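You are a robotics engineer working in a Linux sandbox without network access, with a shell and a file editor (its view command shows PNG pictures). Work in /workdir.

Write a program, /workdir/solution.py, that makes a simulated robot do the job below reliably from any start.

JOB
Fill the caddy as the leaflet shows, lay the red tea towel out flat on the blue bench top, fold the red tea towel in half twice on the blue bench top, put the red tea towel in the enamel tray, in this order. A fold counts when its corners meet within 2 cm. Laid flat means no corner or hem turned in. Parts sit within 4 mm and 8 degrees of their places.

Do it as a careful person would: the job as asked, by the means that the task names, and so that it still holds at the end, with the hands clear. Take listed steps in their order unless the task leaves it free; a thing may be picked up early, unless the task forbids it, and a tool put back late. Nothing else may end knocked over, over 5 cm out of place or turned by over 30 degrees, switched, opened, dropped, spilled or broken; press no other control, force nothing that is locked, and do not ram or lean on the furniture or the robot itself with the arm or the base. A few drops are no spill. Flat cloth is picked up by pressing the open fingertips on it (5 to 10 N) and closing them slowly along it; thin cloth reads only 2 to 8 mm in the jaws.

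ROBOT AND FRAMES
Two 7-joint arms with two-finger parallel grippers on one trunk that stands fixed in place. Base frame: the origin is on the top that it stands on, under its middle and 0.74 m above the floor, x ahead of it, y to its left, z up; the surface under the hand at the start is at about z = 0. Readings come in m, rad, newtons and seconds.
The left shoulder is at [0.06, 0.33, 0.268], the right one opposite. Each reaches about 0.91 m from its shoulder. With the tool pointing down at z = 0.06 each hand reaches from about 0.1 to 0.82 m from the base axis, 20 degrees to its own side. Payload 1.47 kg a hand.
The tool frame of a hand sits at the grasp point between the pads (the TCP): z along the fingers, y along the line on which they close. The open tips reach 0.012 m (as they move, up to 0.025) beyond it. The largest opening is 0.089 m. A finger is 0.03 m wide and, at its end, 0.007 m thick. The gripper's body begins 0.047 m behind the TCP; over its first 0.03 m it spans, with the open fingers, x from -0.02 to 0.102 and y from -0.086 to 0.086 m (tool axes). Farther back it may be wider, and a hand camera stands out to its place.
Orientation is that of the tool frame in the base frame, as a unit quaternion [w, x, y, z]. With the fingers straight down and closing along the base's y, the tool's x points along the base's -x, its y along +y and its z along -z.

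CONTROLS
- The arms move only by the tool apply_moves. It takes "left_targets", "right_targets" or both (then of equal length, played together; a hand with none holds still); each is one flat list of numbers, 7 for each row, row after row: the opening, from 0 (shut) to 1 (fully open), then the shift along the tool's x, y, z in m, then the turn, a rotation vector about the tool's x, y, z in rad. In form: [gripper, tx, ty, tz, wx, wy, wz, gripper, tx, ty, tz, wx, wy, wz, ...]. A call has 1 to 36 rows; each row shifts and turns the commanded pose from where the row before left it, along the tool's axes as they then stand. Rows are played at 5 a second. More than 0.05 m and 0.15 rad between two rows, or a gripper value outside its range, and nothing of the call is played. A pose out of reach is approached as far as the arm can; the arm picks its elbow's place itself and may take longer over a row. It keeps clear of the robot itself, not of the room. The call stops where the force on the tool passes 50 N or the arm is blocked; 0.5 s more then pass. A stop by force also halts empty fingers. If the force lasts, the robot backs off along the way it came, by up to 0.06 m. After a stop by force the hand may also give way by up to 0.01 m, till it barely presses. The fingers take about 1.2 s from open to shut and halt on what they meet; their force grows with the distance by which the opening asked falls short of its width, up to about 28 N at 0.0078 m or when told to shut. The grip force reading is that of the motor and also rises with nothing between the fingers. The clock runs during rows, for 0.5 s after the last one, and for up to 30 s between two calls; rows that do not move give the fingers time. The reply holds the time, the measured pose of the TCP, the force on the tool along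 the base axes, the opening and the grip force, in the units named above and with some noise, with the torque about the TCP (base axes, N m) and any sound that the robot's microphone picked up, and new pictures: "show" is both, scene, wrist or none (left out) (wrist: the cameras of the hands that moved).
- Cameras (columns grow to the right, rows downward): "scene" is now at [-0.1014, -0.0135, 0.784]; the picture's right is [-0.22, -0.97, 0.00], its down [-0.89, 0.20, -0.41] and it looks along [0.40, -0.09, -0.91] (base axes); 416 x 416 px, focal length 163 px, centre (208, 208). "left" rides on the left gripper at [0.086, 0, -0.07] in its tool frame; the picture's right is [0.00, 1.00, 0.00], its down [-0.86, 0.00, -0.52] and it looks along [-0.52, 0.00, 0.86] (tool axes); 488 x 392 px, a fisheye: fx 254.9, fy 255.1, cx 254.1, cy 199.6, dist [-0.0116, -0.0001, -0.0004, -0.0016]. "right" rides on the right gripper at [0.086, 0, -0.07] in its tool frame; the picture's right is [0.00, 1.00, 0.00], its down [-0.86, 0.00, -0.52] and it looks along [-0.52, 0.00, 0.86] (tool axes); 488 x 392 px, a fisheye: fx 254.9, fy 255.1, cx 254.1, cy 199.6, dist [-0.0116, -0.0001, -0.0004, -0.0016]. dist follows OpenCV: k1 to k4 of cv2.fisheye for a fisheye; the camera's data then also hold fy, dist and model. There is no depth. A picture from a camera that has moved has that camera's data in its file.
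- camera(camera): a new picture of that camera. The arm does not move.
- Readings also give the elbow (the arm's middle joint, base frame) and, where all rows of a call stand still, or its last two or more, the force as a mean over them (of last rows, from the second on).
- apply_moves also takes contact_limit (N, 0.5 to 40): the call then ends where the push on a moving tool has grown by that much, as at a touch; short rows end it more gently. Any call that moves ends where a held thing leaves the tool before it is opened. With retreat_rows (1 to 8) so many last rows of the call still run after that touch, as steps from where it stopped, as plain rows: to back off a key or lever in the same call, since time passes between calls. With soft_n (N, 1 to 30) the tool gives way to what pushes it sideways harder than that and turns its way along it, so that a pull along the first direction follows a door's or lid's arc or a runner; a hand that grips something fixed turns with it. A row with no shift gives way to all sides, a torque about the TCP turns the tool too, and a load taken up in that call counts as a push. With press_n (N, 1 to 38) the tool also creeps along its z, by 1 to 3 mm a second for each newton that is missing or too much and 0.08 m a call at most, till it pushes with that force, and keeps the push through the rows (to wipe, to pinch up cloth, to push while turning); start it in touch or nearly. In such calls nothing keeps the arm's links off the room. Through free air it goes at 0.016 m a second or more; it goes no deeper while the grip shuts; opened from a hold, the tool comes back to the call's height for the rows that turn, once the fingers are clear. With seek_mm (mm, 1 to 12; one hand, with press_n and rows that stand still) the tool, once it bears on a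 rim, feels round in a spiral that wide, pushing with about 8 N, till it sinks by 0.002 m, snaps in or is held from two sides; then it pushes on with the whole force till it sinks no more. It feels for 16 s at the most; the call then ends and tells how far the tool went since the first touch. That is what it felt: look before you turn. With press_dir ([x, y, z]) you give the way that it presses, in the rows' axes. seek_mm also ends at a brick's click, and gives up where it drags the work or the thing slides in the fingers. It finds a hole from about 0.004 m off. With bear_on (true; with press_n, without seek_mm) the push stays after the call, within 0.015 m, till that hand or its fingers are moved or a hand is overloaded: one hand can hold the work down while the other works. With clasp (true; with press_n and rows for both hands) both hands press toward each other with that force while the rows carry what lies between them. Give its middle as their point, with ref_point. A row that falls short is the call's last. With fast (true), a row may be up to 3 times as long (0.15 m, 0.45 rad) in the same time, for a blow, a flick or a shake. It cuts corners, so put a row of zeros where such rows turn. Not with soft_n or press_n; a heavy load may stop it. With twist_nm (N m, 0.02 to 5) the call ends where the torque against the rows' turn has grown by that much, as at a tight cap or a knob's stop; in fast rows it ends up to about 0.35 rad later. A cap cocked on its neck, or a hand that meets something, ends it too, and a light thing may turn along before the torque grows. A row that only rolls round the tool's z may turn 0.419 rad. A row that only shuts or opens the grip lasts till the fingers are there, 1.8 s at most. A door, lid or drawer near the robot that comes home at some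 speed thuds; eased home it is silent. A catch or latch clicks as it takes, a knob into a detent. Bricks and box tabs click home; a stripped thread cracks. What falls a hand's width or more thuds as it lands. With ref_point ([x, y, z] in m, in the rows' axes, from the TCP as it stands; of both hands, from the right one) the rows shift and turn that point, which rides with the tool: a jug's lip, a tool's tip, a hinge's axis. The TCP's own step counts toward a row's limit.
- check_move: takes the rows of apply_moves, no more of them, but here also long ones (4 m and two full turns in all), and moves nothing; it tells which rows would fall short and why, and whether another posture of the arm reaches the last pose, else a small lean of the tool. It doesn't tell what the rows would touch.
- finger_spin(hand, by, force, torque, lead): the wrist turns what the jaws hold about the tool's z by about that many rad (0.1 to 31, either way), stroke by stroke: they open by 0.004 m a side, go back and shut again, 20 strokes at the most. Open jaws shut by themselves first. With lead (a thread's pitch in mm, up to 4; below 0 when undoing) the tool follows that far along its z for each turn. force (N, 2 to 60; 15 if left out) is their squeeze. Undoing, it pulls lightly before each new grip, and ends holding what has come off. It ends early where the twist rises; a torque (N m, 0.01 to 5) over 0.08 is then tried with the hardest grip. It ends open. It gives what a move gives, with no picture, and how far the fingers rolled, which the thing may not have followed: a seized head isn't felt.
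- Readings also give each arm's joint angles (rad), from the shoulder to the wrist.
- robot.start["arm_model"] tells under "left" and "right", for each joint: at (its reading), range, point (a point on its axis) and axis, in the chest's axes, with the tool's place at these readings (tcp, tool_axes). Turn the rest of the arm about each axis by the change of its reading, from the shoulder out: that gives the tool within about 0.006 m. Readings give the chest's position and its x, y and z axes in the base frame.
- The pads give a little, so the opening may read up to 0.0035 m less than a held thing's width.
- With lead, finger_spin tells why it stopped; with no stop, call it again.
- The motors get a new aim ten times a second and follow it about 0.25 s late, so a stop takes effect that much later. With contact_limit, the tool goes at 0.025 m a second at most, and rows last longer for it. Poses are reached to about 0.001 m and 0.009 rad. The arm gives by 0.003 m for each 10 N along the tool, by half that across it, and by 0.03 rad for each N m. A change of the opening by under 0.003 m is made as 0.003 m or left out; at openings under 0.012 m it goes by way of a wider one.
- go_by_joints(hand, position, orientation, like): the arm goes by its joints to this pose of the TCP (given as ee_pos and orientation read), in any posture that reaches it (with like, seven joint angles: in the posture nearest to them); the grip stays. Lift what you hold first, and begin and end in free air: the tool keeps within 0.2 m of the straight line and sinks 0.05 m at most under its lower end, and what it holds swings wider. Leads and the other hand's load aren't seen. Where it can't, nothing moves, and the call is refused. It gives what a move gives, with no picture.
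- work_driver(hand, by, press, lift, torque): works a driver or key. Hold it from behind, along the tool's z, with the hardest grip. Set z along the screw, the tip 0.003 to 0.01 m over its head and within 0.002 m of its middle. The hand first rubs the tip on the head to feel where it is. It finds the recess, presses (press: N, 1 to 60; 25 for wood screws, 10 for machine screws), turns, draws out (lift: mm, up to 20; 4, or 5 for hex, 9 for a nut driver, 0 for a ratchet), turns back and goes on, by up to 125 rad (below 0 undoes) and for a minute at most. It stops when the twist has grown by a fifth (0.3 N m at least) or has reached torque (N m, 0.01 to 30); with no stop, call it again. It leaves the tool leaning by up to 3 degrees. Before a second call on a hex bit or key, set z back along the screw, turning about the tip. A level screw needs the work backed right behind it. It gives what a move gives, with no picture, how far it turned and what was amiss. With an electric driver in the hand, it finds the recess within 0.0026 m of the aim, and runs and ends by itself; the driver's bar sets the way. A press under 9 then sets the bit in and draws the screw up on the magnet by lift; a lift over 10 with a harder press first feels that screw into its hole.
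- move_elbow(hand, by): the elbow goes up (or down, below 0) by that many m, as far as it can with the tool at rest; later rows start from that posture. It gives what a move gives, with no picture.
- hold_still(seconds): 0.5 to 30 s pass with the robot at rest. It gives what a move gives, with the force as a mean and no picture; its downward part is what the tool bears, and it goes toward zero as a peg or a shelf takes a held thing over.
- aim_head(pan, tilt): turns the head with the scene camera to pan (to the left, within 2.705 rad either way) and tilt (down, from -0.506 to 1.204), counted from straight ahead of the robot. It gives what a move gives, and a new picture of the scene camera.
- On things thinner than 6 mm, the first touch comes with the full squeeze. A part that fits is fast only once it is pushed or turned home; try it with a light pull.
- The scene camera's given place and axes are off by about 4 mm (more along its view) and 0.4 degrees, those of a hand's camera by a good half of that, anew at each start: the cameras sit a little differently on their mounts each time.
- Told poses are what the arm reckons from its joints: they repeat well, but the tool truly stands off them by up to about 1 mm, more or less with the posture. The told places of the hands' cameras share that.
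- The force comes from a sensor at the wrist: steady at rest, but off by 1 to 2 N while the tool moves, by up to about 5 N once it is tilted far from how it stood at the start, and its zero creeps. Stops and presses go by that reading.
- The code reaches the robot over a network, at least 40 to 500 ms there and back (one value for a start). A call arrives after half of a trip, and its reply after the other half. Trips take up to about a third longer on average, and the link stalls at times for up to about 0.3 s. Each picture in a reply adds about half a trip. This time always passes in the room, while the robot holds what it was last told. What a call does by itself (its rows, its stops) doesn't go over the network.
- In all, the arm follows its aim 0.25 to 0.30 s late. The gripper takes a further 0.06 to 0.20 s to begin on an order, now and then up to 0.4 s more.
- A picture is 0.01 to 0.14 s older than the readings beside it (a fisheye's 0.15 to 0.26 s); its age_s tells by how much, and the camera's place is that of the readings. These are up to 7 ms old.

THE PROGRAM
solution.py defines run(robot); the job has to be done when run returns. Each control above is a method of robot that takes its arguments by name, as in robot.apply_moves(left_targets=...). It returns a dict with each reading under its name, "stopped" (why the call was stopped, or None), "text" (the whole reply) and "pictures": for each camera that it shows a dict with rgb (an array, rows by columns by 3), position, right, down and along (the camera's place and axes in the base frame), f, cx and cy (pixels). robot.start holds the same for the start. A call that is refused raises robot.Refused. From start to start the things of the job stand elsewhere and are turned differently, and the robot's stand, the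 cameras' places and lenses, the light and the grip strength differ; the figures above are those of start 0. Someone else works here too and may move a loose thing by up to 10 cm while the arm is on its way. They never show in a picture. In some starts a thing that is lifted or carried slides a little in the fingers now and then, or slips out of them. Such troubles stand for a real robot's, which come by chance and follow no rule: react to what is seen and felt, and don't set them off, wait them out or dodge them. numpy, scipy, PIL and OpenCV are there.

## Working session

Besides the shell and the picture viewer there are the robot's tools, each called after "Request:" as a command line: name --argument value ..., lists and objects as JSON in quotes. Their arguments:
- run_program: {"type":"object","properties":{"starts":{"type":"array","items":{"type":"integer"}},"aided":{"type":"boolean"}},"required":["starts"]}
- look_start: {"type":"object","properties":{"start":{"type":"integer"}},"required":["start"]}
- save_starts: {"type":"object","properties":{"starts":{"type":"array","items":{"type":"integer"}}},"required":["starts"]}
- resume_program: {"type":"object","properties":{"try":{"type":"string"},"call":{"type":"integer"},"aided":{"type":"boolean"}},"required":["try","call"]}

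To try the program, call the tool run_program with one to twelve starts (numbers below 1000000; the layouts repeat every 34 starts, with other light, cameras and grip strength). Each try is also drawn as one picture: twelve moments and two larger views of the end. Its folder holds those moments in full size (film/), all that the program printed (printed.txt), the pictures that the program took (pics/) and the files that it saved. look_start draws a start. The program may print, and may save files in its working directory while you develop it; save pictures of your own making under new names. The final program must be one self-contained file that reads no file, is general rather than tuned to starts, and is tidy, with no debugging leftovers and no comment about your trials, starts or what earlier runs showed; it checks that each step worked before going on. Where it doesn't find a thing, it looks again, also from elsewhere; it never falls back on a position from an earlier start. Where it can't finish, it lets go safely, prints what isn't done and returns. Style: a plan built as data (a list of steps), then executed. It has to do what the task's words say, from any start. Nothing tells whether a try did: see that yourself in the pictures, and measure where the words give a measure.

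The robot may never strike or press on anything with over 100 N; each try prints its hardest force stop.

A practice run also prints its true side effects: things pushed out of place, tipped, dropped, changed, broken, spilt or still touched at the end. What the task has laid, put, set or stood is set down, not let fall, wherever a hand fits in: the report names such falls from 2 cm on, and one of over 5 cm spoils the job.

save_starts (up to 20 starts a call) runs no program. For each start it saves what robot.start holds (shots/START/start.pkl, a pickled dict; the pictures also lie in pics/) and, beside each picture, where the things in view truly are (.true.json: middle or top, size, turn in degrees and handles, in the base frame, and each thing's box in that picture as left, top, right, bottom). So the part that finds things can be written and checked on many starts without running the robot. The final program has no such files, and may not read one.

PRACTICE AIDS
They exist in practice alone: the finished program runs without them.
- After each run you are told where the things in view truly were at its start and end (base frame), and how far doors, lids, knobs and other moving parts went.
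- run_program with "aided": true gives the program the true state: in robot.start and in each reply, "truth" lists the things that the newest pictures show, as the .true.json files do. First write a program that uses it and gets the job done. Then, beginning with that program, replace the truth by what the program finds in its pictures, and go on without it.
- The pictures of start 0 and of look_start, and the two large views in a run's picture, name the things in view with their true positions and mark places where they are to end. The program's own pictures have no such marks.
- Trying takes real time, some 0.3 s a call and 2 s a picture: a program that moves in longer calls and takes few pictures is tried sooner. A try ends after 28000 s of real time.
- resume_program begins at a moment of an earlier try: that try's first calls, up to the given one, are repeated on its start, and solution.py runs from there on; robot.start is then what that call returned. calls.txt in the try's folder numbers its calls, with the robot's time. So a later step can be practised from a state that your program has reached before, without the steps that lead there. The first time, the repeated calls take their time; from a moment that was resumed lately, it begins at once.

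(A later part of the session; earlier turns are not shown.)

Request:
run_program --starts '[46,47,48,49,50,51,53,54,55,56,57,58]' --aided true

```text
start 46: the program ran to its end; ended at 132 s after 98 calls; force stops 0; side effects: none; picture: runs/059_start46/film.png
truly, at the start (base frame, m): sauce caddy middle [0.518, -0.647, 0.017], turned 87.0 degrees; tomato sauce bottle middle [0.222, -0.618, 0.065], turned 99.0 degrees; mustard bottle middle [0.367, -0.752, 0.065], turned 22.0 degrees; relish bottle middle [0.258, -0.791, 0.065], turned 118.0 degrees; salt pot middle [0.331, -0.544, 0.035], turned 139.0 degrees; pepper pot middle [0.412, -0.554, 0.035], turned 8.0 degrees; herb pot middle [0.295, -0.723, 0.035], turned -114.0 degrees; red tea towel middle [0.403, -0.297, 0.003], its own corners [[0.478, -0.261, 0.002], [0.232, -0.082, 0.004], [0.39, -0.321, 0.002], [0.569, -0.512, 0.004]], 72% lying open; blue bench top top [0.24, -0.3, 0.0], turned 90.0 degrees; towel tray top [0.395, 0.045, 0.004], turned 90.0 degrees; leaflet middle [0.066, -0.662, 0.133], turned 94.0 degrees; enamel tray middle [0.395, 0.045, 0.015], turned 90.0 degrees
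truly, at the end (base frame, m): sauce caddy middle [0.517, -0.644, 0.017], turned 86.0 degrees; tomato sauce bottle middle [0.483, -0.705, 0.073], turned 79.0 degrees; mustard bottle middle [0.488, -0.641, 0.073], turned 3.0 degrees; relish bottle middle [0.491, -0.578, 0.073], turned 95.0 degrees; salt pot middle [0.545, -0.711, 0.043], turned 150.0 degrees; pepper pot middle [0.548, -0.647, 0.043], turned -26.0 degrees; herb pot middle [0.552, -0.583, 0.043], turned -103.0 degrees; red tea towel middle [0.403, -0.297, 0.003], its own corners [[0.478, -0.261, 0.002], [0.232, -0.082, 0.004], [0.39, -0.321, 0.002], [0.569, -0.512, 0.004]], 72% lying open; blue bench top top [0.24, -0.3, 0.0], turned 90.0 degrees; towel tray top [0.395, 0.045, 0.004], turned 90.0 degrees; enamel tray middle [0.395, 0.045, 0.015], turned 90.0 degrees

start 47: the program ran to its end; ended at 116 s after 97 calls; force stops 0; side effects: none; picture: runs/059_start47/film.png
truly, at the start (base frame, m): sauce caddy middle [0.472, -0.648, 0.017], turned 73.0 degrees; tomato sauce bottle middle [0.31, -0.563, 0.065], turned 94.0 degrees; mustard bottle middle [0.153, -0.676, 0.065], turned 65.0 degrees; relish bottle middle [0.23, -0.688, 0.065], turned 122.0 degrees; salt pot middle [0.314, -0.471, 0.035], turned -11.0 degrees; pepper pot middle [0.327, -0.787, 0.035], turned 63.0 degrees; herb pot middle [0.228, -0.552, 0.035], turned 58.0 degrees; red tea towel middle [0.344, -0.295, 0.003], its own corners [[0.417, -0.255, 0.002], [0.162, -0.089, 0.004], [0.332, -0.32, 0.002], [0.521, -0.501, 0.004]], 72% lying open; blue bench top top [0.24, -0.3, 0.0], turned 90.0 degrees; towel tray top [0.395, 0.045, 0.004], turned 90.0 degrees; leaflet middle [-0.001, -0.63, 0.133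], turned 88.0 degrees; enamel tray middle [0.395, 0.045, 0.015], turned 90.0 degrees
truly, at the end (base frame, m): sauce caddy middle [0.472, -0.648, 0.017], turned 73.0 degrees; tomato sauce bottle middle [0.425, -0.7, 0.073], turned 62.0 degrees; mustard bottle middle [0.443, -0.639, 0.073], turned 33.0 degrees; relish bottle middle [0.461, -0.58, 0.073], turned 75.0 degrees; salt pot middle [0.484, -0.717, 0.043], turned -13.0 degrees; pepper pot middle [0.501, -0.656, 0.043], turned 62.0 degrees; herb pot middle [0.519, -0.598, 0.043], turned 56.0 degrees; red tea towel middle [0.344, -0.295, 0.003], its own corners [[0.417, -0.255, 0.002], [0.162, -0.089, 0.004], [0.332, -0.32, 0.002], [0.521, -0.501, 0.004]], 72% lying open; blue bench top top [0.24, -0.3, 0.0], turned 90.0 degrees; towel tray top [0.395, 0.045, 0.004], turned 90.0 degrees; enamel tray middle [0.395, 0.045, 0.015], turned 90.0 degrees

start 48: the program ran to its end; ended at 123 s after 97 calls; force stops 0; side effects: none; picture: runs/059_start48/film.png
truly, at the start (base frame, m): sauce caddy middle [0.488, -0.777, 0.017], turned 93.0 degrees; tomato sauce bottle middle [0.28, -0.578, 0.065], turned -60.0 degrees; mustard bottle middle [0.377, -0.597, 0.065], turned -60.0 degrees; relish bottle middle [0.531, -0.561, 0.065], turned 30.0 degrees; salt pot middle [0.316, -0.742, 0.035], turned 73.0 degrees; pepper pot middle [0.486, -0.629, 0.035], turned 134.0 degrees; herb pot middle [0.235, -0.682, 0.035], turned -152.0 degrees; red tea towel middle [0.371, -0.292, 0.003], its own corners [[0.444, -0.251, 0.002], [0.187, -0.088, 0.005], [0.358, -0.317, 0.002], [0.55, -0.496, 0.004]], 72% lying open; blue bench top top [0.24, -0.3, 0.0], turned 90.0 degrees; towel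 tray top [0.395, 0.045, 0.004], turned 90.0 degrees; leaflet middle [0.058, -0.686, 0.133], turned 83.0 degrees; enamel tray middle [0.395, 0.045, 0.015], turned 90.0 degrees
truly, at the end (base frame, m): sauce caddy middle [0.488, -0.777, 0.017], turned 93.0 degrees; tomato sauce bottle middle [0.463, -0.84, 0.073], turned -71.0 degrees; mustard bottle middle [0.459, -0.778, 0.073], turned -72.0 degrees; relish bottle middle [0.456, -0.717, 0.073], turned 18.0 degrees; salt pot middle [0.522, -0.837, 0.043], turned 92.0 degrees; pepper pot middle [0.518, -0.774, 0.043], turned 122.0 degrees; herb pot middle [0.515, -0.712, 0.043], turned -133.0 degrees; red tea towel middle [0.371, -0.292, 0.003], its own corners [[0.444, -0.251, 0.002], [0.187, -0.088, 0.005], [0.358, -0.317, 0.002], [0.55, -0.496, 0.004]], 72% lying open; blue bench top top [0.24, -0.3, 0.0], turned 90.0 degrees; towel tray top [0.395, 0.045, 0.004], turned 90.0 degrees; enamel tray middle [0.395, 0.045, 0.015], turned 90.0 degrees

start 49: the program ran to its end; ended at 122 s after 97 calls; force stops 0; side effects: none; picture: runs/059_start49/film.png
truly, at the start (base frame, m): sauce caddy middle [0.5, -0.667, 0.017], turned 92.0 degrees; tomato sauce bottle middle [0.204, -0.533, 0.065], turned 179.0 degrees; mustard bottle middle [0.347, -0.828, 0.065], turned 150.0 degrees; relish bottle middle [0.296, -0.674, 0.065], turned -2.0 degrees; salt pot middle [0.244, -0.852, 0.035], turned 86.0 degrees; pepper pot middle [0.311, -0.761, 0.035], turned 142.0 degrees; herb pot middle [0.368, -0.598, 0.035], turned -159.0 degrees; red tea towel middle [0.396, -0.306, 0.003], its own corners [[0.471, -0.271, 0.002], [0.228, -0.089, 0.004], [0.383, -0.33, 0.002], [0.559, -0.523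, 0.004]], 72% lying open; blue bench top top [0.24, -0.3, 0.0], turned 90.0 degrees; towel tray top [0.395, 0.045, 0.004], turned 90.0 degrees; leaflet middle [0.049, -0.62, 0.133], turned 91.0 degrees; enamel tray middle [0.395, 0.045, 0.015], turned 90.0 degrees
truly, at the end (base frame, m): sauce caddy middle [0.5, -0.667, 0.017], turned 92.0 degrees; tomato sauce bottle middle [0.473, -0.73, 0.073], turned 165.0 degrees; mustard bottle middle [0.469, -0.667, 0.073], turned 137.0 degrees; relish bottle middle [0.466, -0.605, 0.073], turned -15.0 degrees; salt pot middle [0.533, -0.729, 0.043], turned 102.0 degrees; pepper pot middle [0.53, -0.665, 0.043], turned 158.0 degrees; herb pot middle [0.528, -0.603, 0.043], turned 158.0 degrees; red tea towel middle [0.396, -0.306, 0.003], its own corners [[0.471, -0.271, 0.002], [0.228, -0.089, 0.004], [0.383, -0.33, 0.002], [0.559, -0.523, 0.004]], 72% lying open; blue bench top top [0.24, -0.3, 0.0], turned 90.0 degrees; towel tray top [0.395, 0.045, 0.004], turned 90.0 degrees; enamel tray middle [0.395, 0.045, 0.015], turned 90.0 degrees

start 50: the program ran to its end; ended at 72 s after 58 calls; force stops 0; side effects: caddy herbs is still touched; picture: runs/059_start50/film.png
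truly, at the start (base frame, m): sauce caddy middle [0.514, -0.582, 0.017], turned 87.0 degrees; tomato sauce bottle middle [0.371, -0.592, 0.065], turned -136.0 degrees; mustard bottle middle [0.226, -0.561, 0.065], turned 146.0 degrees; relish bottle middle [0.236, -0.711, 0.065], turned -11.0 degrees; salt pot middle [0.29, -0.388, 0.035], turned -108.0 degrees; pepper pot middle [0.366, -0.426, 0.035], turned 4.0 degrees; herb pot middle [0.31, -0.456, 0.035], turned -61.0 degrees; red tea towel middle [0.394, -0.225, 0.003], its own corners [[0.463, -0.18, 0.002], [0.196, -0.036, 0.004], [0.383, -0.251, 0.002], [0.587, -0.416, 0.004]], 72% lying open; blue bench top top [0.24, -0.2, 0.0], turned 90.0 degrees; towel tray top [0.395, 0.145, 0.004], turned 90.0 degrees; leaflet middle [0.066, -0.636, 0.133], turned 93.0 degrees; enamel tray middle [0.395, 0.145, 0.015], turned 90.0 degrees
truly, at the end (base frame, m): sauce caddy middle [0.514, -0.582, 0.017], turned 87.0 degrees; tomato sauce bottle middle [0.481, -0.643, 0.073], turned -155.0 degrees; mustard bottle middle [0.484, -0.58, 0.073], turned 131.0 degrees; relish bottle middle [0.487, -0.517, 0.073], turned -30.0 degrees; salt pot middle [0.29, -0.388, 0.035], turned -108.0 degrees; pepper pot middle [0.366, -0.426, 0.035], turned 4.0 degrees; herb pot middle [0.31, -0.457, 0.035], turned -61.0 degrees; red tea towel middle [0.394, -0.225, 0.003], its own corners [[0.463, -0.18, 0.002], [0.196, -0.036, 0.004], [0.383, -0.251, 0.002], [0.587, -0.416, 0.004]], 72% lying open; blue bench top top [0.24, -0.2, 0.0], turned 90.0 degrees; towel tray top [0.395, 0.145, 0.004], turned 90.0 degrees; leaflet middle [0.066, -0.636, 0.133], turned 93.0 degrees; enamel tray middle [0.395, 0.145, 0.015], turned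 90.0 degrees

start 51: the program ran to its end; ended at 22 s after 17 calls; force stops 0; side effects: none; picture: runs/059_start51/film.png
truly, at the start (base frame, m): sauce caddy middle [0.491, -0.7, 0.017], turned 91.0 degrees; tomato sauce bottle middle [0.237, -0.474, 0.065], turned 1.0 degrees; mustard bottle middle [0.316, -0.602, 0.065], turned -119.0 degrees; relish bottle middle [0.221, -0.671, 0.065], turned 163.0 degrees; salt pot middle [0.287, -0.844, 0.035], turned 158.0 degrees; pepper pot middle [0.347, -0.791, 0.035], turned -107.0 degrees; herb pot middle [0.311, -0.69, 0.035], turned 20.0 degrees; red tea towel middle [0.389, -0.313, 0.003], its own corners [[0.463, -0.278, 0.002], [0.221, -0.096, 0.004], [0.375, -0.337, 0.002], [0.552, -0.53, 0.004]], 72% lying open; blue bench top top [0.24, -0.3, 0.0], turned 90.0 degrees; towel tray top [0.395, 0.045, 0.004], turned 90.0 degrees; leaflet middle [0.033, -0.635, 0.133], turned 82.0 degrees; enamel tray middle [0.395, 0.045, 0.015], turned 90.0 degrees
truly, at the end (base frame, m): sauce caddy middle [0.491, -0.7, 0.017], turned 91.0 degrees; tomato sauce bottle middle [0.237, -0.474, 0.065], turned 1.0 degrees; mustard bottle middle [0.316, -0.602, 0.065], turned -119.0 degrees; relish bottle middle [0.22, -0.672, 0.065], turned 168.0 degrees; salt pot middle [0.287, -0.844, 0.035], turned 158.0 degrees; pepper pot middle [0.347, -0.791, 0.035], turned -107.0 degrees; herb pot middle [0.311, -0.69, 0.035], turned 20.0 degrees; red tea towel middle [0.389, -0.313, 0.003], its own corners [[0.463, -0.278, 0.002], [0.221, -0.096, 0.004], [0.375, -0.337, 0.002], [0.552, -0.53, 0.004]], 72% lying open; blue bench top top [0.24, -0.3, 0.0], turned 90.0 degrees; towel tray top [0.395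, 0.045, 0.004], turned 90.0 degrees; leaflet middle [0.033, -0.635, 0.133], turned 82.0 degrees; enamel tray middle [0.395, 0.045, 0.015], turned 90.0 degrees

start 53: the program ran to its end; ended at 23 s after 17 calls; force stops 0; side effects: none; picture: runs/059_start53/film.png
truly, at the start (base frame, m): sauce caddy middle [0.495, -0.703, 0.017], turned -94.0 degrees; tomato sauce bottle middle [0.136, -0.453, 0.065], turned 166.0 degrees; mustard bottle middle [0.255, -0.672, 0.065], turned 27.0 degrees; relish bottle middle [0.213, -0.467, 0.065], turned -10.0 degrees; salt pot middle [0.258, -0.746, 0.035], turned -152.0 degrees; pepper pot middle [0.363, -0.583, 0.035], turned -119.0 degrees; herb pot middle [0.291, -0.809, 0.035], turned -113.0 degrees; red tea towel middle [0.397, -0.291, 0.003], its own corners [[0.467, -0.248, 0.002], [0.205, -0.096, 0.004], [0.386, -0.317, 0.002], [0.584, -0.488, 0.003]], 73% lying open; blue bench top top [0.24, -0.3, 0.0], turned 90.0 degrees; towel tray top [0.395, 0.045, 0.004], turned 90.0 degrees; leaflet middle [0.08, -0.741, 0.133], turned 84.0 degrees; enamel tray middle [0.395, 0.045, 0.015], turned 90.0 degrees
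truly, at the end (base frame, m): sauce caddy middle [0.495, -0.703, 0.017], turned -94.0 degrees; tomato sauce bottle middle [0.136, -0.453, 0.065], turned 166.0 degrees; mustard bottle middle [0.255, -0.672, 0.065], turned 27.0 degrees; relish bottle middle [0.213, -0.467, 0.065], turned -10.0 degrees; salt pot middle [0.258, -0.746, 0.035], turned -152.0 degrees; pepper pot middle [0.363, -0.583, 0.035], turned -119.0 degrees; herb pot middle [0.291, -0.809, 0.035], turned -113.0 degrees; red tea towel middle [0.397, -0.291, 0.003], its own corners [[0.467, -0.248, 0.002], [0.205, -0.096, 0.004], [0.386, -0.317, 0.002], [0.584, -0.488, 0.003]], 73% lying open; blue bench top top [0.24, -0.3, 0.0], turned 90.0 degrees; towel tray top [0.395, 0.045, 0.004], turned 90.0 degrees; enamel tray middle [0.395, 0.045, 0.015], turned 90.0 degrees

start 54: the program ran to its end; ended at 130 s after 97 calls; force stops 0; side effects: none; picture: runs/059_start54/film.png
truly, at the start (base frame, m): sauce caddy middle [0.511, -0.697, 0.017], turned 85.0 degrees; tomato sauce bottle middle [0.308, -0.579, 0.065], turned 18.0 degrees; mustard bottle middle [0.347, -0.801, 0.065], turned 18.0 degrees; relish bottle middle [0.31, -0.718, 0.065], turned -4.0 degrees; salt pot middle [0.386, -0.68, 0.035], turned -44.0 degrees; pepper pot middle [0.303, -0.489, 0.035], turned 77.0 degrees; herb pot middle [0.213, -0.644, 0.035], turned 69.0 degrees; red tea towel middle [0.415, -0.304, 0.003], its own corners [[0.486, -0.263, 0.002], [0.228, -0.104, 0.005], [0.404, -0.329, 0.002], [0.597, -0.506, 0.004]], 72% lying open; blue bench top top [0.24, -0.3, 0.0], turned 90.0 degrees; towel tray top [0.395, 0.045, 0.004], turned 90.0 degrees; enamel tray middle [0.395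, 0.045, 0.015], turned 90.0 degrees; leaflet middle [0.044, -0.647, 0.133], turned 85.0 degrees
truly, at the end (base frame, m): sauce caddy middle [0.511, -0.697, 0.017], turned 85.0 degrees; tomato sauce bottle middle [0.475, -0.757, 0.073], turned -2.0 degrees; mustard bottle middle [0.482, -0.694, 0.073], turned -2.0 degrees; relish bottle middle [0.486, -0.633, 0.073], turned 5.0 degrees; salt pot middle [0.536, -0.762, 0.043], turned 26.0 degrees; pepper pot middle [0.541, -0.7, 0.043], turned 87.0 degrees; herb pot middle [0.546, -0.637, 0.043], turned 79.0 degrees; red tea towel middle [0.415, -0.304, 0.003], its own corners [[0.486, -0.263, 0.002], [0.228, -0.104, 0.005], [0.404, -0.329, 0.002], [0.597, -0.506, 0.004]], 72% lying open; blue bench top top [0.24, -0.3, 0.0], turned 90.0 degrees; towel tray top [0.395, 0.045, 0.004], turned 90.0 degrees; enamel tray middle [0.395, 0.045, 0.015], turned 90.0 degrees

start 55: the program ran to its end; ended at 112 s after 77 calls; force stops 0; side effects: none; picture: runs/059_start55/film.png
truly, at the start (base frame, m): sauce caddy middle [0.466, -0.78, 0.017], turned -93.0 degrees; tomato sauce bottle middle [0.505, -0.594, 0.065], turned -110.0 degrees; mustard bottle middle [0.344, -0.734, 0.065], turned 107.0 degrees; relish bottle middle [0.265, -0.634, 0.065], turned 17.0 degrees; salt pot middle [0.159, -0.756, 0.035], turned 46.0 degrees; pepper pot middle [0.375, -0.51, 0.035], turned -128.0 degrees; herb pot middle [0.276, -0.779, 0.035], turned 43.0 degrees; red tea towel middle [0.356, -0.284, 0.003], its own corners [[0.428, -0.244, 0.002], [0.171, -0.082, 0.004], [0.344, -0.31, 0.002], [0.536, -0.488, 0.004]], 72% lying open; blue bench top top [0.24, -0.3, 0.0], turned 90.0 degrees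; towel tray top [0.395, 0.045, 0.004], turned 90.0 degrees; leaflet middle [0.007, -0.717, 0.133], turned 91.0 degrees; enamel tray middle [0.395, 0.045, 0.015], turned 90.0 degrees
truly, at the end (base frame, m): sauce caddy middle [0.466, -0.78, 0.017], turned -93.0 degrees; tomato sauce bottle middle [0.499, -0.719, 0.073], turned 57.0 degrees; mustard bottle middle [0.496, -0.782, 0.073], turned -86.0 degrees; relish bottle middle [0.493, -0.844, 0.073], turned 179.0 degrees; salt pot middle [0.159, -0.756, 0.035], turned 46.0 degrees; pepper pot middle [0.366, -0.555, 0.016], turned 170.0 degrees; herb pot middle [0.432, -0.842, 0.043], turned -125.0 degrees; red tea towel middle [0.356, -0.284, 0.003], its own corners [[0.428, -0.244, 0.002], [0.171, -0.082, 0.004], [0.344, -0.31, 0.002], [0.536, -0.488, 0.004]], 72% lying open; blue bench top top [0.24, -0.3, 0.0], turned 90.0 degrees; towel tray top [0.395, 0.045, 0.004], turned 90.0 degrees; enamel tray middle [0.395, 0.045, 0.015], turned 90.0 degrees; leaflet middle [0.007, -0.717, 0.133], turned 91.0 degrees

start 56: the program ran to its end; ended at 68 s after 47 calls; force stops 0; side effects: none; picture: runs/059_start56/film.png
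truly, at the start (base frame, m): sauce caddy middle [0.486, -0.68, 0.017], turned 96.0 degrees; tomato sauce bottle middle [0.325, -0.511, 0.065], turned 99.0 degrees; mustard bottle middle [0.198, -0.696, 0.065], turned -95.0 degrees; relish bottle middle [0.299, -0.854, 0.065], turned -66.0 degrees; salt pot middle [0.273, -0.634, 0.035], turned 9.0 degrees; pepper pot middle [0.188, -0.564, 0.035], turned 50.0 degrees; herb pot middle [0.372, -0.714, 0.035], turned -103.0 degrees; red tea towel middle [0.353, -0.287, 0.003], its own corners [[0.426, -0.247, 0.002], [0.172, -0.081, 0.004], [0.342, -0.312, 0.002], [0.529, -0.493, 0.003]], 72% lying open; blue bench top top [0.24, -0.3, 0.0], turned 90.0 degrees; towel tray top [0.395, 0.045, 0.004], turned 90.0 degrees; leaflet middle [0.017, -0.692, 0.133], turned 94.0 degrees; enamel tray middle [0.395, 0.045, 0.015], turned 90.0 degrees
truly, at the end (base frame, m): sauce caddy middle [0.486, -0.68, 0.017], turned 96.0 degrees; tomato sauce bottle middle [0.328, -0.511, 0.065], turned 96.0 degrees; mustard bottle middle [0.455, -0.683, 0.073], turned -104.0 degrees; relish bottle middle [0.449, -0.622, 0.073], turned -74.0 degrees; salt pot middle [0.273, -0.634, 0.035], turned 9.0 degrees; pepper pot middle [0.188, -0.564, 0.035], turned 50.0 degrees; herb pot middle [0.372, -0.714, 0.035], turned -103.0 degrees; red tea towel middle [0.353, -0.287, 0.003], its own corners [[0.426, -0.247, 0.002], [0.172, -0.081, 0.004], [0.342, -0.312, 0.002], [0.529, -0.493, 0.003]], 72% lying open; blue bench top top [0.24, -0.3, 0.0], turned 90.0 degrees; towel tray top [0.395, 0.045, 0.004], turned 90.0 degrees; enamel tray middle [0.395, 0.045, 0.015], turned 90.0 degrees; leaflet middle [0.017, -0.692, 0.133], turned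 94.0 degrees

start 57: the program ran to its end; ended at 128 s after 82 calls; force stops 0; side effects: none; picture: runs/059_start57/film.png
truly, at the start (base frame, m): sauce caddy middle [0.453, -0.595, 0.017], turned 93.0 degrees; tomato sauce bottle middle [0.202, -0.586, 0.065], turned -147.0 degrees; mustard bottle middle [0.161, -0.73, 0.065], turned 142.0 degrees; relish bottle middle [0.291, -0.811, 0.065], turned -20.0 degrees; salt pot middle [0.171, -0.481, 0.035], turned -77.0 degrees; pepper pot middle [0.322, -0.703, 0.035], turned -148.0 degrees; herb pot middle [0.313, -0.601, 0.035], turned 117.0 degrees; red tea towel middle [0.367, -0.245, 0.003], its own corners [[0.44, -0.205, 0.002], [0.185, -0.039, 0.004], [0.356, -0.27, 0.002], [0.544, -0.451, 0.003]], 72% lying open; blue bench top top [0.19, -0.25, 0.0], turned 90.0 degrees; towel tray top [0.345, 0.095, 0.004], turned 90.0 degrees; leaflet middle [0.009, -0.67, 0.133], turned 93.0 degrees; enamel tray middle [0.345, 0.095, 0.015], turned 90.0 degrees
truly, at the end (base frame, m): sauce caddy middle [0.453, -0.595, 0.017], turned 93.0 degrees; tomato sauce bottle middle [0.426, -0.659, 0.073], turned -159.0 degrees; mustard bottle middle [0.423, -0.596, 0.073], turned 130.0 degrees; relish bottle middle [0.42, -0.534, 0.073], turned -32.0 degrees; salt pot middle [0.171, -0.481, 0.035], turned -77.0 degrees; pepper pot middle [0.483, -0.593, 0.043], turned -130.0 degrees; herb pot middle [0.48, -0.531, 0.043], turned -180.0 degrees; red tea towel middle [0.367, -0.245, 0.003], its own corners [[0.44, -0.205, 0.002], [0.185, -0.039, 0.004], [0.356, -0.27, 0.002], [0.544, -0.451, 0.003]], 72% lying open; blue bench top top [0.19, -0.25, 0.0], turned 90.0 degrees; towel tray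 top [0.345, 0.095, 0.004], turned 90.0 degrees; enamel tray middle [0.345, 0.095, 0.015], turned 90.0 degrees

start 58: the program ran to its end; ended at 126 s after 97 calls; force stops 0; side effects: none; picture: runs/059_start58/film.png
truly, at the start (base frame, m): sauce caddy middle [0.506, -0.698, 0.017], turned 100.0 degrees; tomato sauce bottle middle [0.302, -0.566, 0.065], turned 69.0 degrees; mustard bottle middle [0.324, -0.673, 0.065], turned -17.0 degrees; relish bottle middle [0.23, -0.699, 0.065], turned -88.0 degrees; salt pot middle [0.336, -0.824, 0.035], turned 26.0 degrees; pepper pot middle [0.38, -0.532, 0.035], turned 92.0 degrees; herb pot middle [0.385, -0.7, 0.035], turned 99.0 degrees; red tea towel middle [0.417, -0.307, 0.003], its own corners [[0.49, -0.268, 0.002], [0.238, -0.099, 0.004], [0.405, -0.332, 0.002], [0.591, -0.515, 0.004]], 72% lying open; blue bench top top [0.24, -0.3, 0.0], turned 90.0 degrees; towel tray top [0.395, 0.045, 0.004], turned 90.0 degrees; leaflet middle [0.077, -0.672, 0.133], turned 93.0 degrees; enamel tray middle [0.395, 0.045, 0.015], turned 90.0 degrees
truly, at the end (base frame, m): sauce caddy middle [0.506, -0.698, 0.017], turned 100.0 degrees; tomato sauce bottle middle [0.488, -0.765, 0.073], turned 65.0 degrees; mustard bottle middle [0.477, -0.703, 0.073], turned -37.0 degrees; relish bottle middle [0.465, -0.641, 0.073], turned -92.0 degrees; salt pot middle [0.547, -0.755, 0.043], turned 51.0 degrees; pepper pot middle [0.536, -0.693, 0.043], turned 117.0 degrees; herb pot middle [0.525, -0.631, 0.043], turned 170.0 degrees; red tea towel middle [0.417, -0.307, 0.003], its own corners [[0.49, -0.268, 0.002], [0.238, -0.099, 0.004], [0.405, -0.332, 0.002], [0.591, -0.515, 0.004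]], 72% lying open; blue bench top top [0.24, -0.3, 0.0], turned 90.0 degrees; towel tray top [0.395, 0.045, 0.004], turned 90.0 degrees; enamel tray middle [0.395, 0.045, 0.015], turned 90.0 degrees
```

```bash
cd /workdir; for R in runs/059_*; do echo $R $(tail -1 $R/calls.txt); grep -E 'LOST|MOVED|SEEK|CRASH|Failed|REFUSED|left the|>>' $R/log.txt | grep -v 'changed by as much' | cut -c1-260; awk '/^HELD/{gsub(/[][]/," "); printf "%s:%s,%s,%s/%s ", substr($2,1,1),$3,$4,$5,$6} END{print ""}' $R/log.txt; done
```

```text
runs/059_start46 98 132.0 s camera
  >> the right tool went since the first touch: [0.0003, -0.0002, 0.0]
SEEK z-grip 0.0115 None
u:-0.1,-0.,21.9/0 o:-0.8,-1.1,27.9/0 u:-0.6,0.1,22.2/0 o:-0.8,-0.7,22.5/1 u:-0.3,0.3,21.5/0 o:-0.,0.3,22./0 u:0.5,0.5,24.3/0 o:-0.3,0.,24.6/0 u:0.7,1.,25.3/0 o:0.5,0.1,24.9/1 u:-1.,0.1,28.6/0 o:-1.4,0.2,28.6/1 
runs/059_start47 97 115.9 s camera
u:0.1,-0.4,21./0 o:-0.5,-0.3,21.4/0 u:-0.6,0.1,21.8/0 o:-1.3,-0.1,22.8/0 u:0.2,-0.5,21.8/0 o:-0.8,-0.5,21.8/0 u:0.3,-0.2,24.2/0 o:-0.2,-0.3,25.2/1 u:0.1,0.3,24.3/0 o:-0.5,-0.6,25.9/0 u:0.9,0.2,25./0 o:1.2,-0.,25.5/0 
runs/059_start48 97 123.2 s camera
u:1.,-0.6,22.3/0 o:0.8,-0.5,21.8/1 u:0.4,-1.,22.4/0 o:0.,-0.5,22.5/0 u:-0.4,-0.4,21.7/0 o:-0.6,-1.4,21.8/1 u:0.9,0.,24.9/0 o:0.4,-1.6,25.9/0 u:1.4,-0.8,24.8/0 o:0.1,-0.9,25.6/0 u:0.3,-0.9,23.5/0 o:-0.4,-1.6,26./0 
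runs/059_start49 97 121.7 s camera
u:-0.1,-0.4,22.8/0 o:-1.3,-0.5,22.9/1 u:-0.9,-0.7,22.2/1 o:-1.4,-0.6,22.6/0 u:-0.8,-1.,21.4/0 o:-0.6,-0.9,21.8/1 u:-0.8,0.5,24.7/0 o:-0.3,-0.7,24.8/0 u:-0.4,0.8,24.8/0 o:-0.4,-0.9,25.7/0 u:0.8,-0.1,25.5/0 o:0.7,0.1,24.9/0 
runs/059_start50 58 71.5 s apply_moves
CRASH Traceback (most recent call last):
    raise Failed("the arms have no room for a move")
<run_path>.Failed: the arms have no room for a move
u:0.6,0.1,22.2/0 o:-0.,-0.2,21.8/0 u:0.3,0.2,22./0 o:0.5,-0.2,27.7/0 u:-0.3,0.3,21.4/0 o:0.2,0.4,21.7/1 
runs/059_start51 17 21.5 s camera
  >> stopped in row 4 (right hand): the held thing left the tool; the commanded pose is now the measured one
LOST {'name': 'relish bottle', 'centre': [0.22, -0.672, 0.065], 'size': [0.042, 0.042, 0.13], 'yaw': 168.0, 'tilt': 0, 'foot_top_z': [0.0, 0.13]}
LOST {'name': 'relish bottle', 'centre': [0.22, -0.672, 0.065], 'size': [0.042, 0.042, 0.13], 'yaw': 168.0, 'tilt': 0, 'foot_top_z': [0.0, 0.13]}
u:0.9,0.9,161.7/0 
runs/059_start53 17 23.0 s camera
  >> the right forearm leant on something, up to 46 N
  >> stopped (right hand): the arm was blocked (forearm on something outside); the commanded pose is now the measured one
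  >> the right forearm leant on something, up to 39 N
  >> stopped in row 3 (right hand): the arm was blocked (forearm on something outside); the commanded pose is now the measured one
  >> the right forearm leant on something, up to 44 N
  >> stopped in row 3 (right hand): the arm was blocked (forearm on something outside); the commanded pose is now the measured one
  >> the right forearm leant on something, up to 30 N
  >> stopped in row 3 (right hand): the arm was blocked (forearm on something outside); the commanded pose is now the measured one
  >> the right forearm leant on something, up to 13 N
CRASH Traceback (most recent call last):
    raise Failed(f"a pose is out of the {hand} arm's reach")
<run_path>.Failed: a pose is out of the right arm's reach
u:-8.,-34.,306.8/0 o:284.6,-326.2,159.5/0 
runs/059_start54 97 129.9 s camera
u:-0.1,-0.5,22.4/0 o:-0.2,0.1,21.9/0 u:-0.,-0.5,22.7/0 o:-0.6,-0.2,21.9/0 u:1.,-0.2,21.9/0 o:-0.1,-0.,22.6/0 u:-0.4,0.7,24.7/0 o:-1.1,-0.6,25.7/0 u:0.3,0.4,24.3/0 o:0.7,-0.1,25.9/0 u:0.8,-0.5,24.9/0 o:0.5,-0.2,24.9/0 
runs/059_start55 77 111.6 s camera
  >> stopped in row 4 (right hand): the held thing left the tool; the commanded pose is now the measured one
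LOST {'name': 'pepper pot', 'centre': [0.366, -0.555, 0.016], 'size': [0.032, 0.032, 0.07], 'yaw': 170.0, 'tilt': 90, 'foot_top_z': [-0.006, 0.038]}
LOST {'name': 'pepper pot', 'centre': [0.366, -0.555, 0.016], 'size': [0.032, 0.032, 0.07], 'yaw': 170.0, 'tilt': 90, 'foot_top_z': [-0.006, 0.038]}
u:0.3,0.1,22./0 o:-0.2,-0.2,23./0 u:-0.,0.2,22.1/0 o:-1.,-0.,23.1/0 u:-1.,-0.6,21.6/0 o:-0.4,-0.2,23.1/0 u:0.4,-0.5,25.4/0 o:-0.2,-0.5,25.6/0 u:0.3,45.,190.1/90 
runs/059_start56 47 67.4 s camera
  >> stopped in row 4 (right hand): the held thing left the tool; the commanded pose is now the measured one
LOST {'name': 'tomato sauce bottle', 'centre': [0.328, -0.511, 0.065], 'size': [0.042, 0.042, 0.13], 'yaw': 96.0, 'tilt': 0, 'foot_top_z': [0.0, 0.13]}
LOST {'name': 'tomato sauce bottle', 'centre': [0.328, -0.511, 0.065], 'size': [0.042, 0.042, 0.13], 'yaw': 96.0, 'tilt': 0, 'foot_top_z': [0.0, 0.13]}
u:1.5,-0.1,22.2/0 o:1.8,-0.1,21.6/0 u:0.2,-0.1,21.5/0 o:-0.6,0.,23.1/0 u:1.2,-0.8,161.3/0 
runs/059_start57 82 127.3 s camera
CRASH Traceback (most recent call last):
    raise Failed("no grasp")
<run_path>.Failed: no grasp
u:0.6,-0.2,22.1/0 o:0.2,-0.4,21.8/0 u:0.3,-0.2,21.5/0 o:0.1,-0.2,21.2/0 u:-0.3,-0.2,22.3/0 o:-0.1,0.3,21.7/0 u:-0.3,0.4,24.7/0 o:-0.7,0.1,25.1/1 u:-0.6,0.6,25.4/0 o:-0.7,-0.4,25.6/0 
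runs/059_start58 97 125.7 s camera
u:1.2,-0.2,21.4/0 o:-1.,-0.8,23.8/0 u:-0.4,0.2,22.9/0 o:-0.4,-0.8,22.7/0 u:0.7,-0.5,22./0 o:0.3,-0.6,21.4/0 u:-0.5,0.1,25.1/0 o:0.1,-0.,25.6/1 u:0.,-0.1,25.4/0 o:-0.4,-0.3,26.2/0 u:-0.8,-0.3,24.8/0 o:-1.2,-0.2,25.4/0 
```

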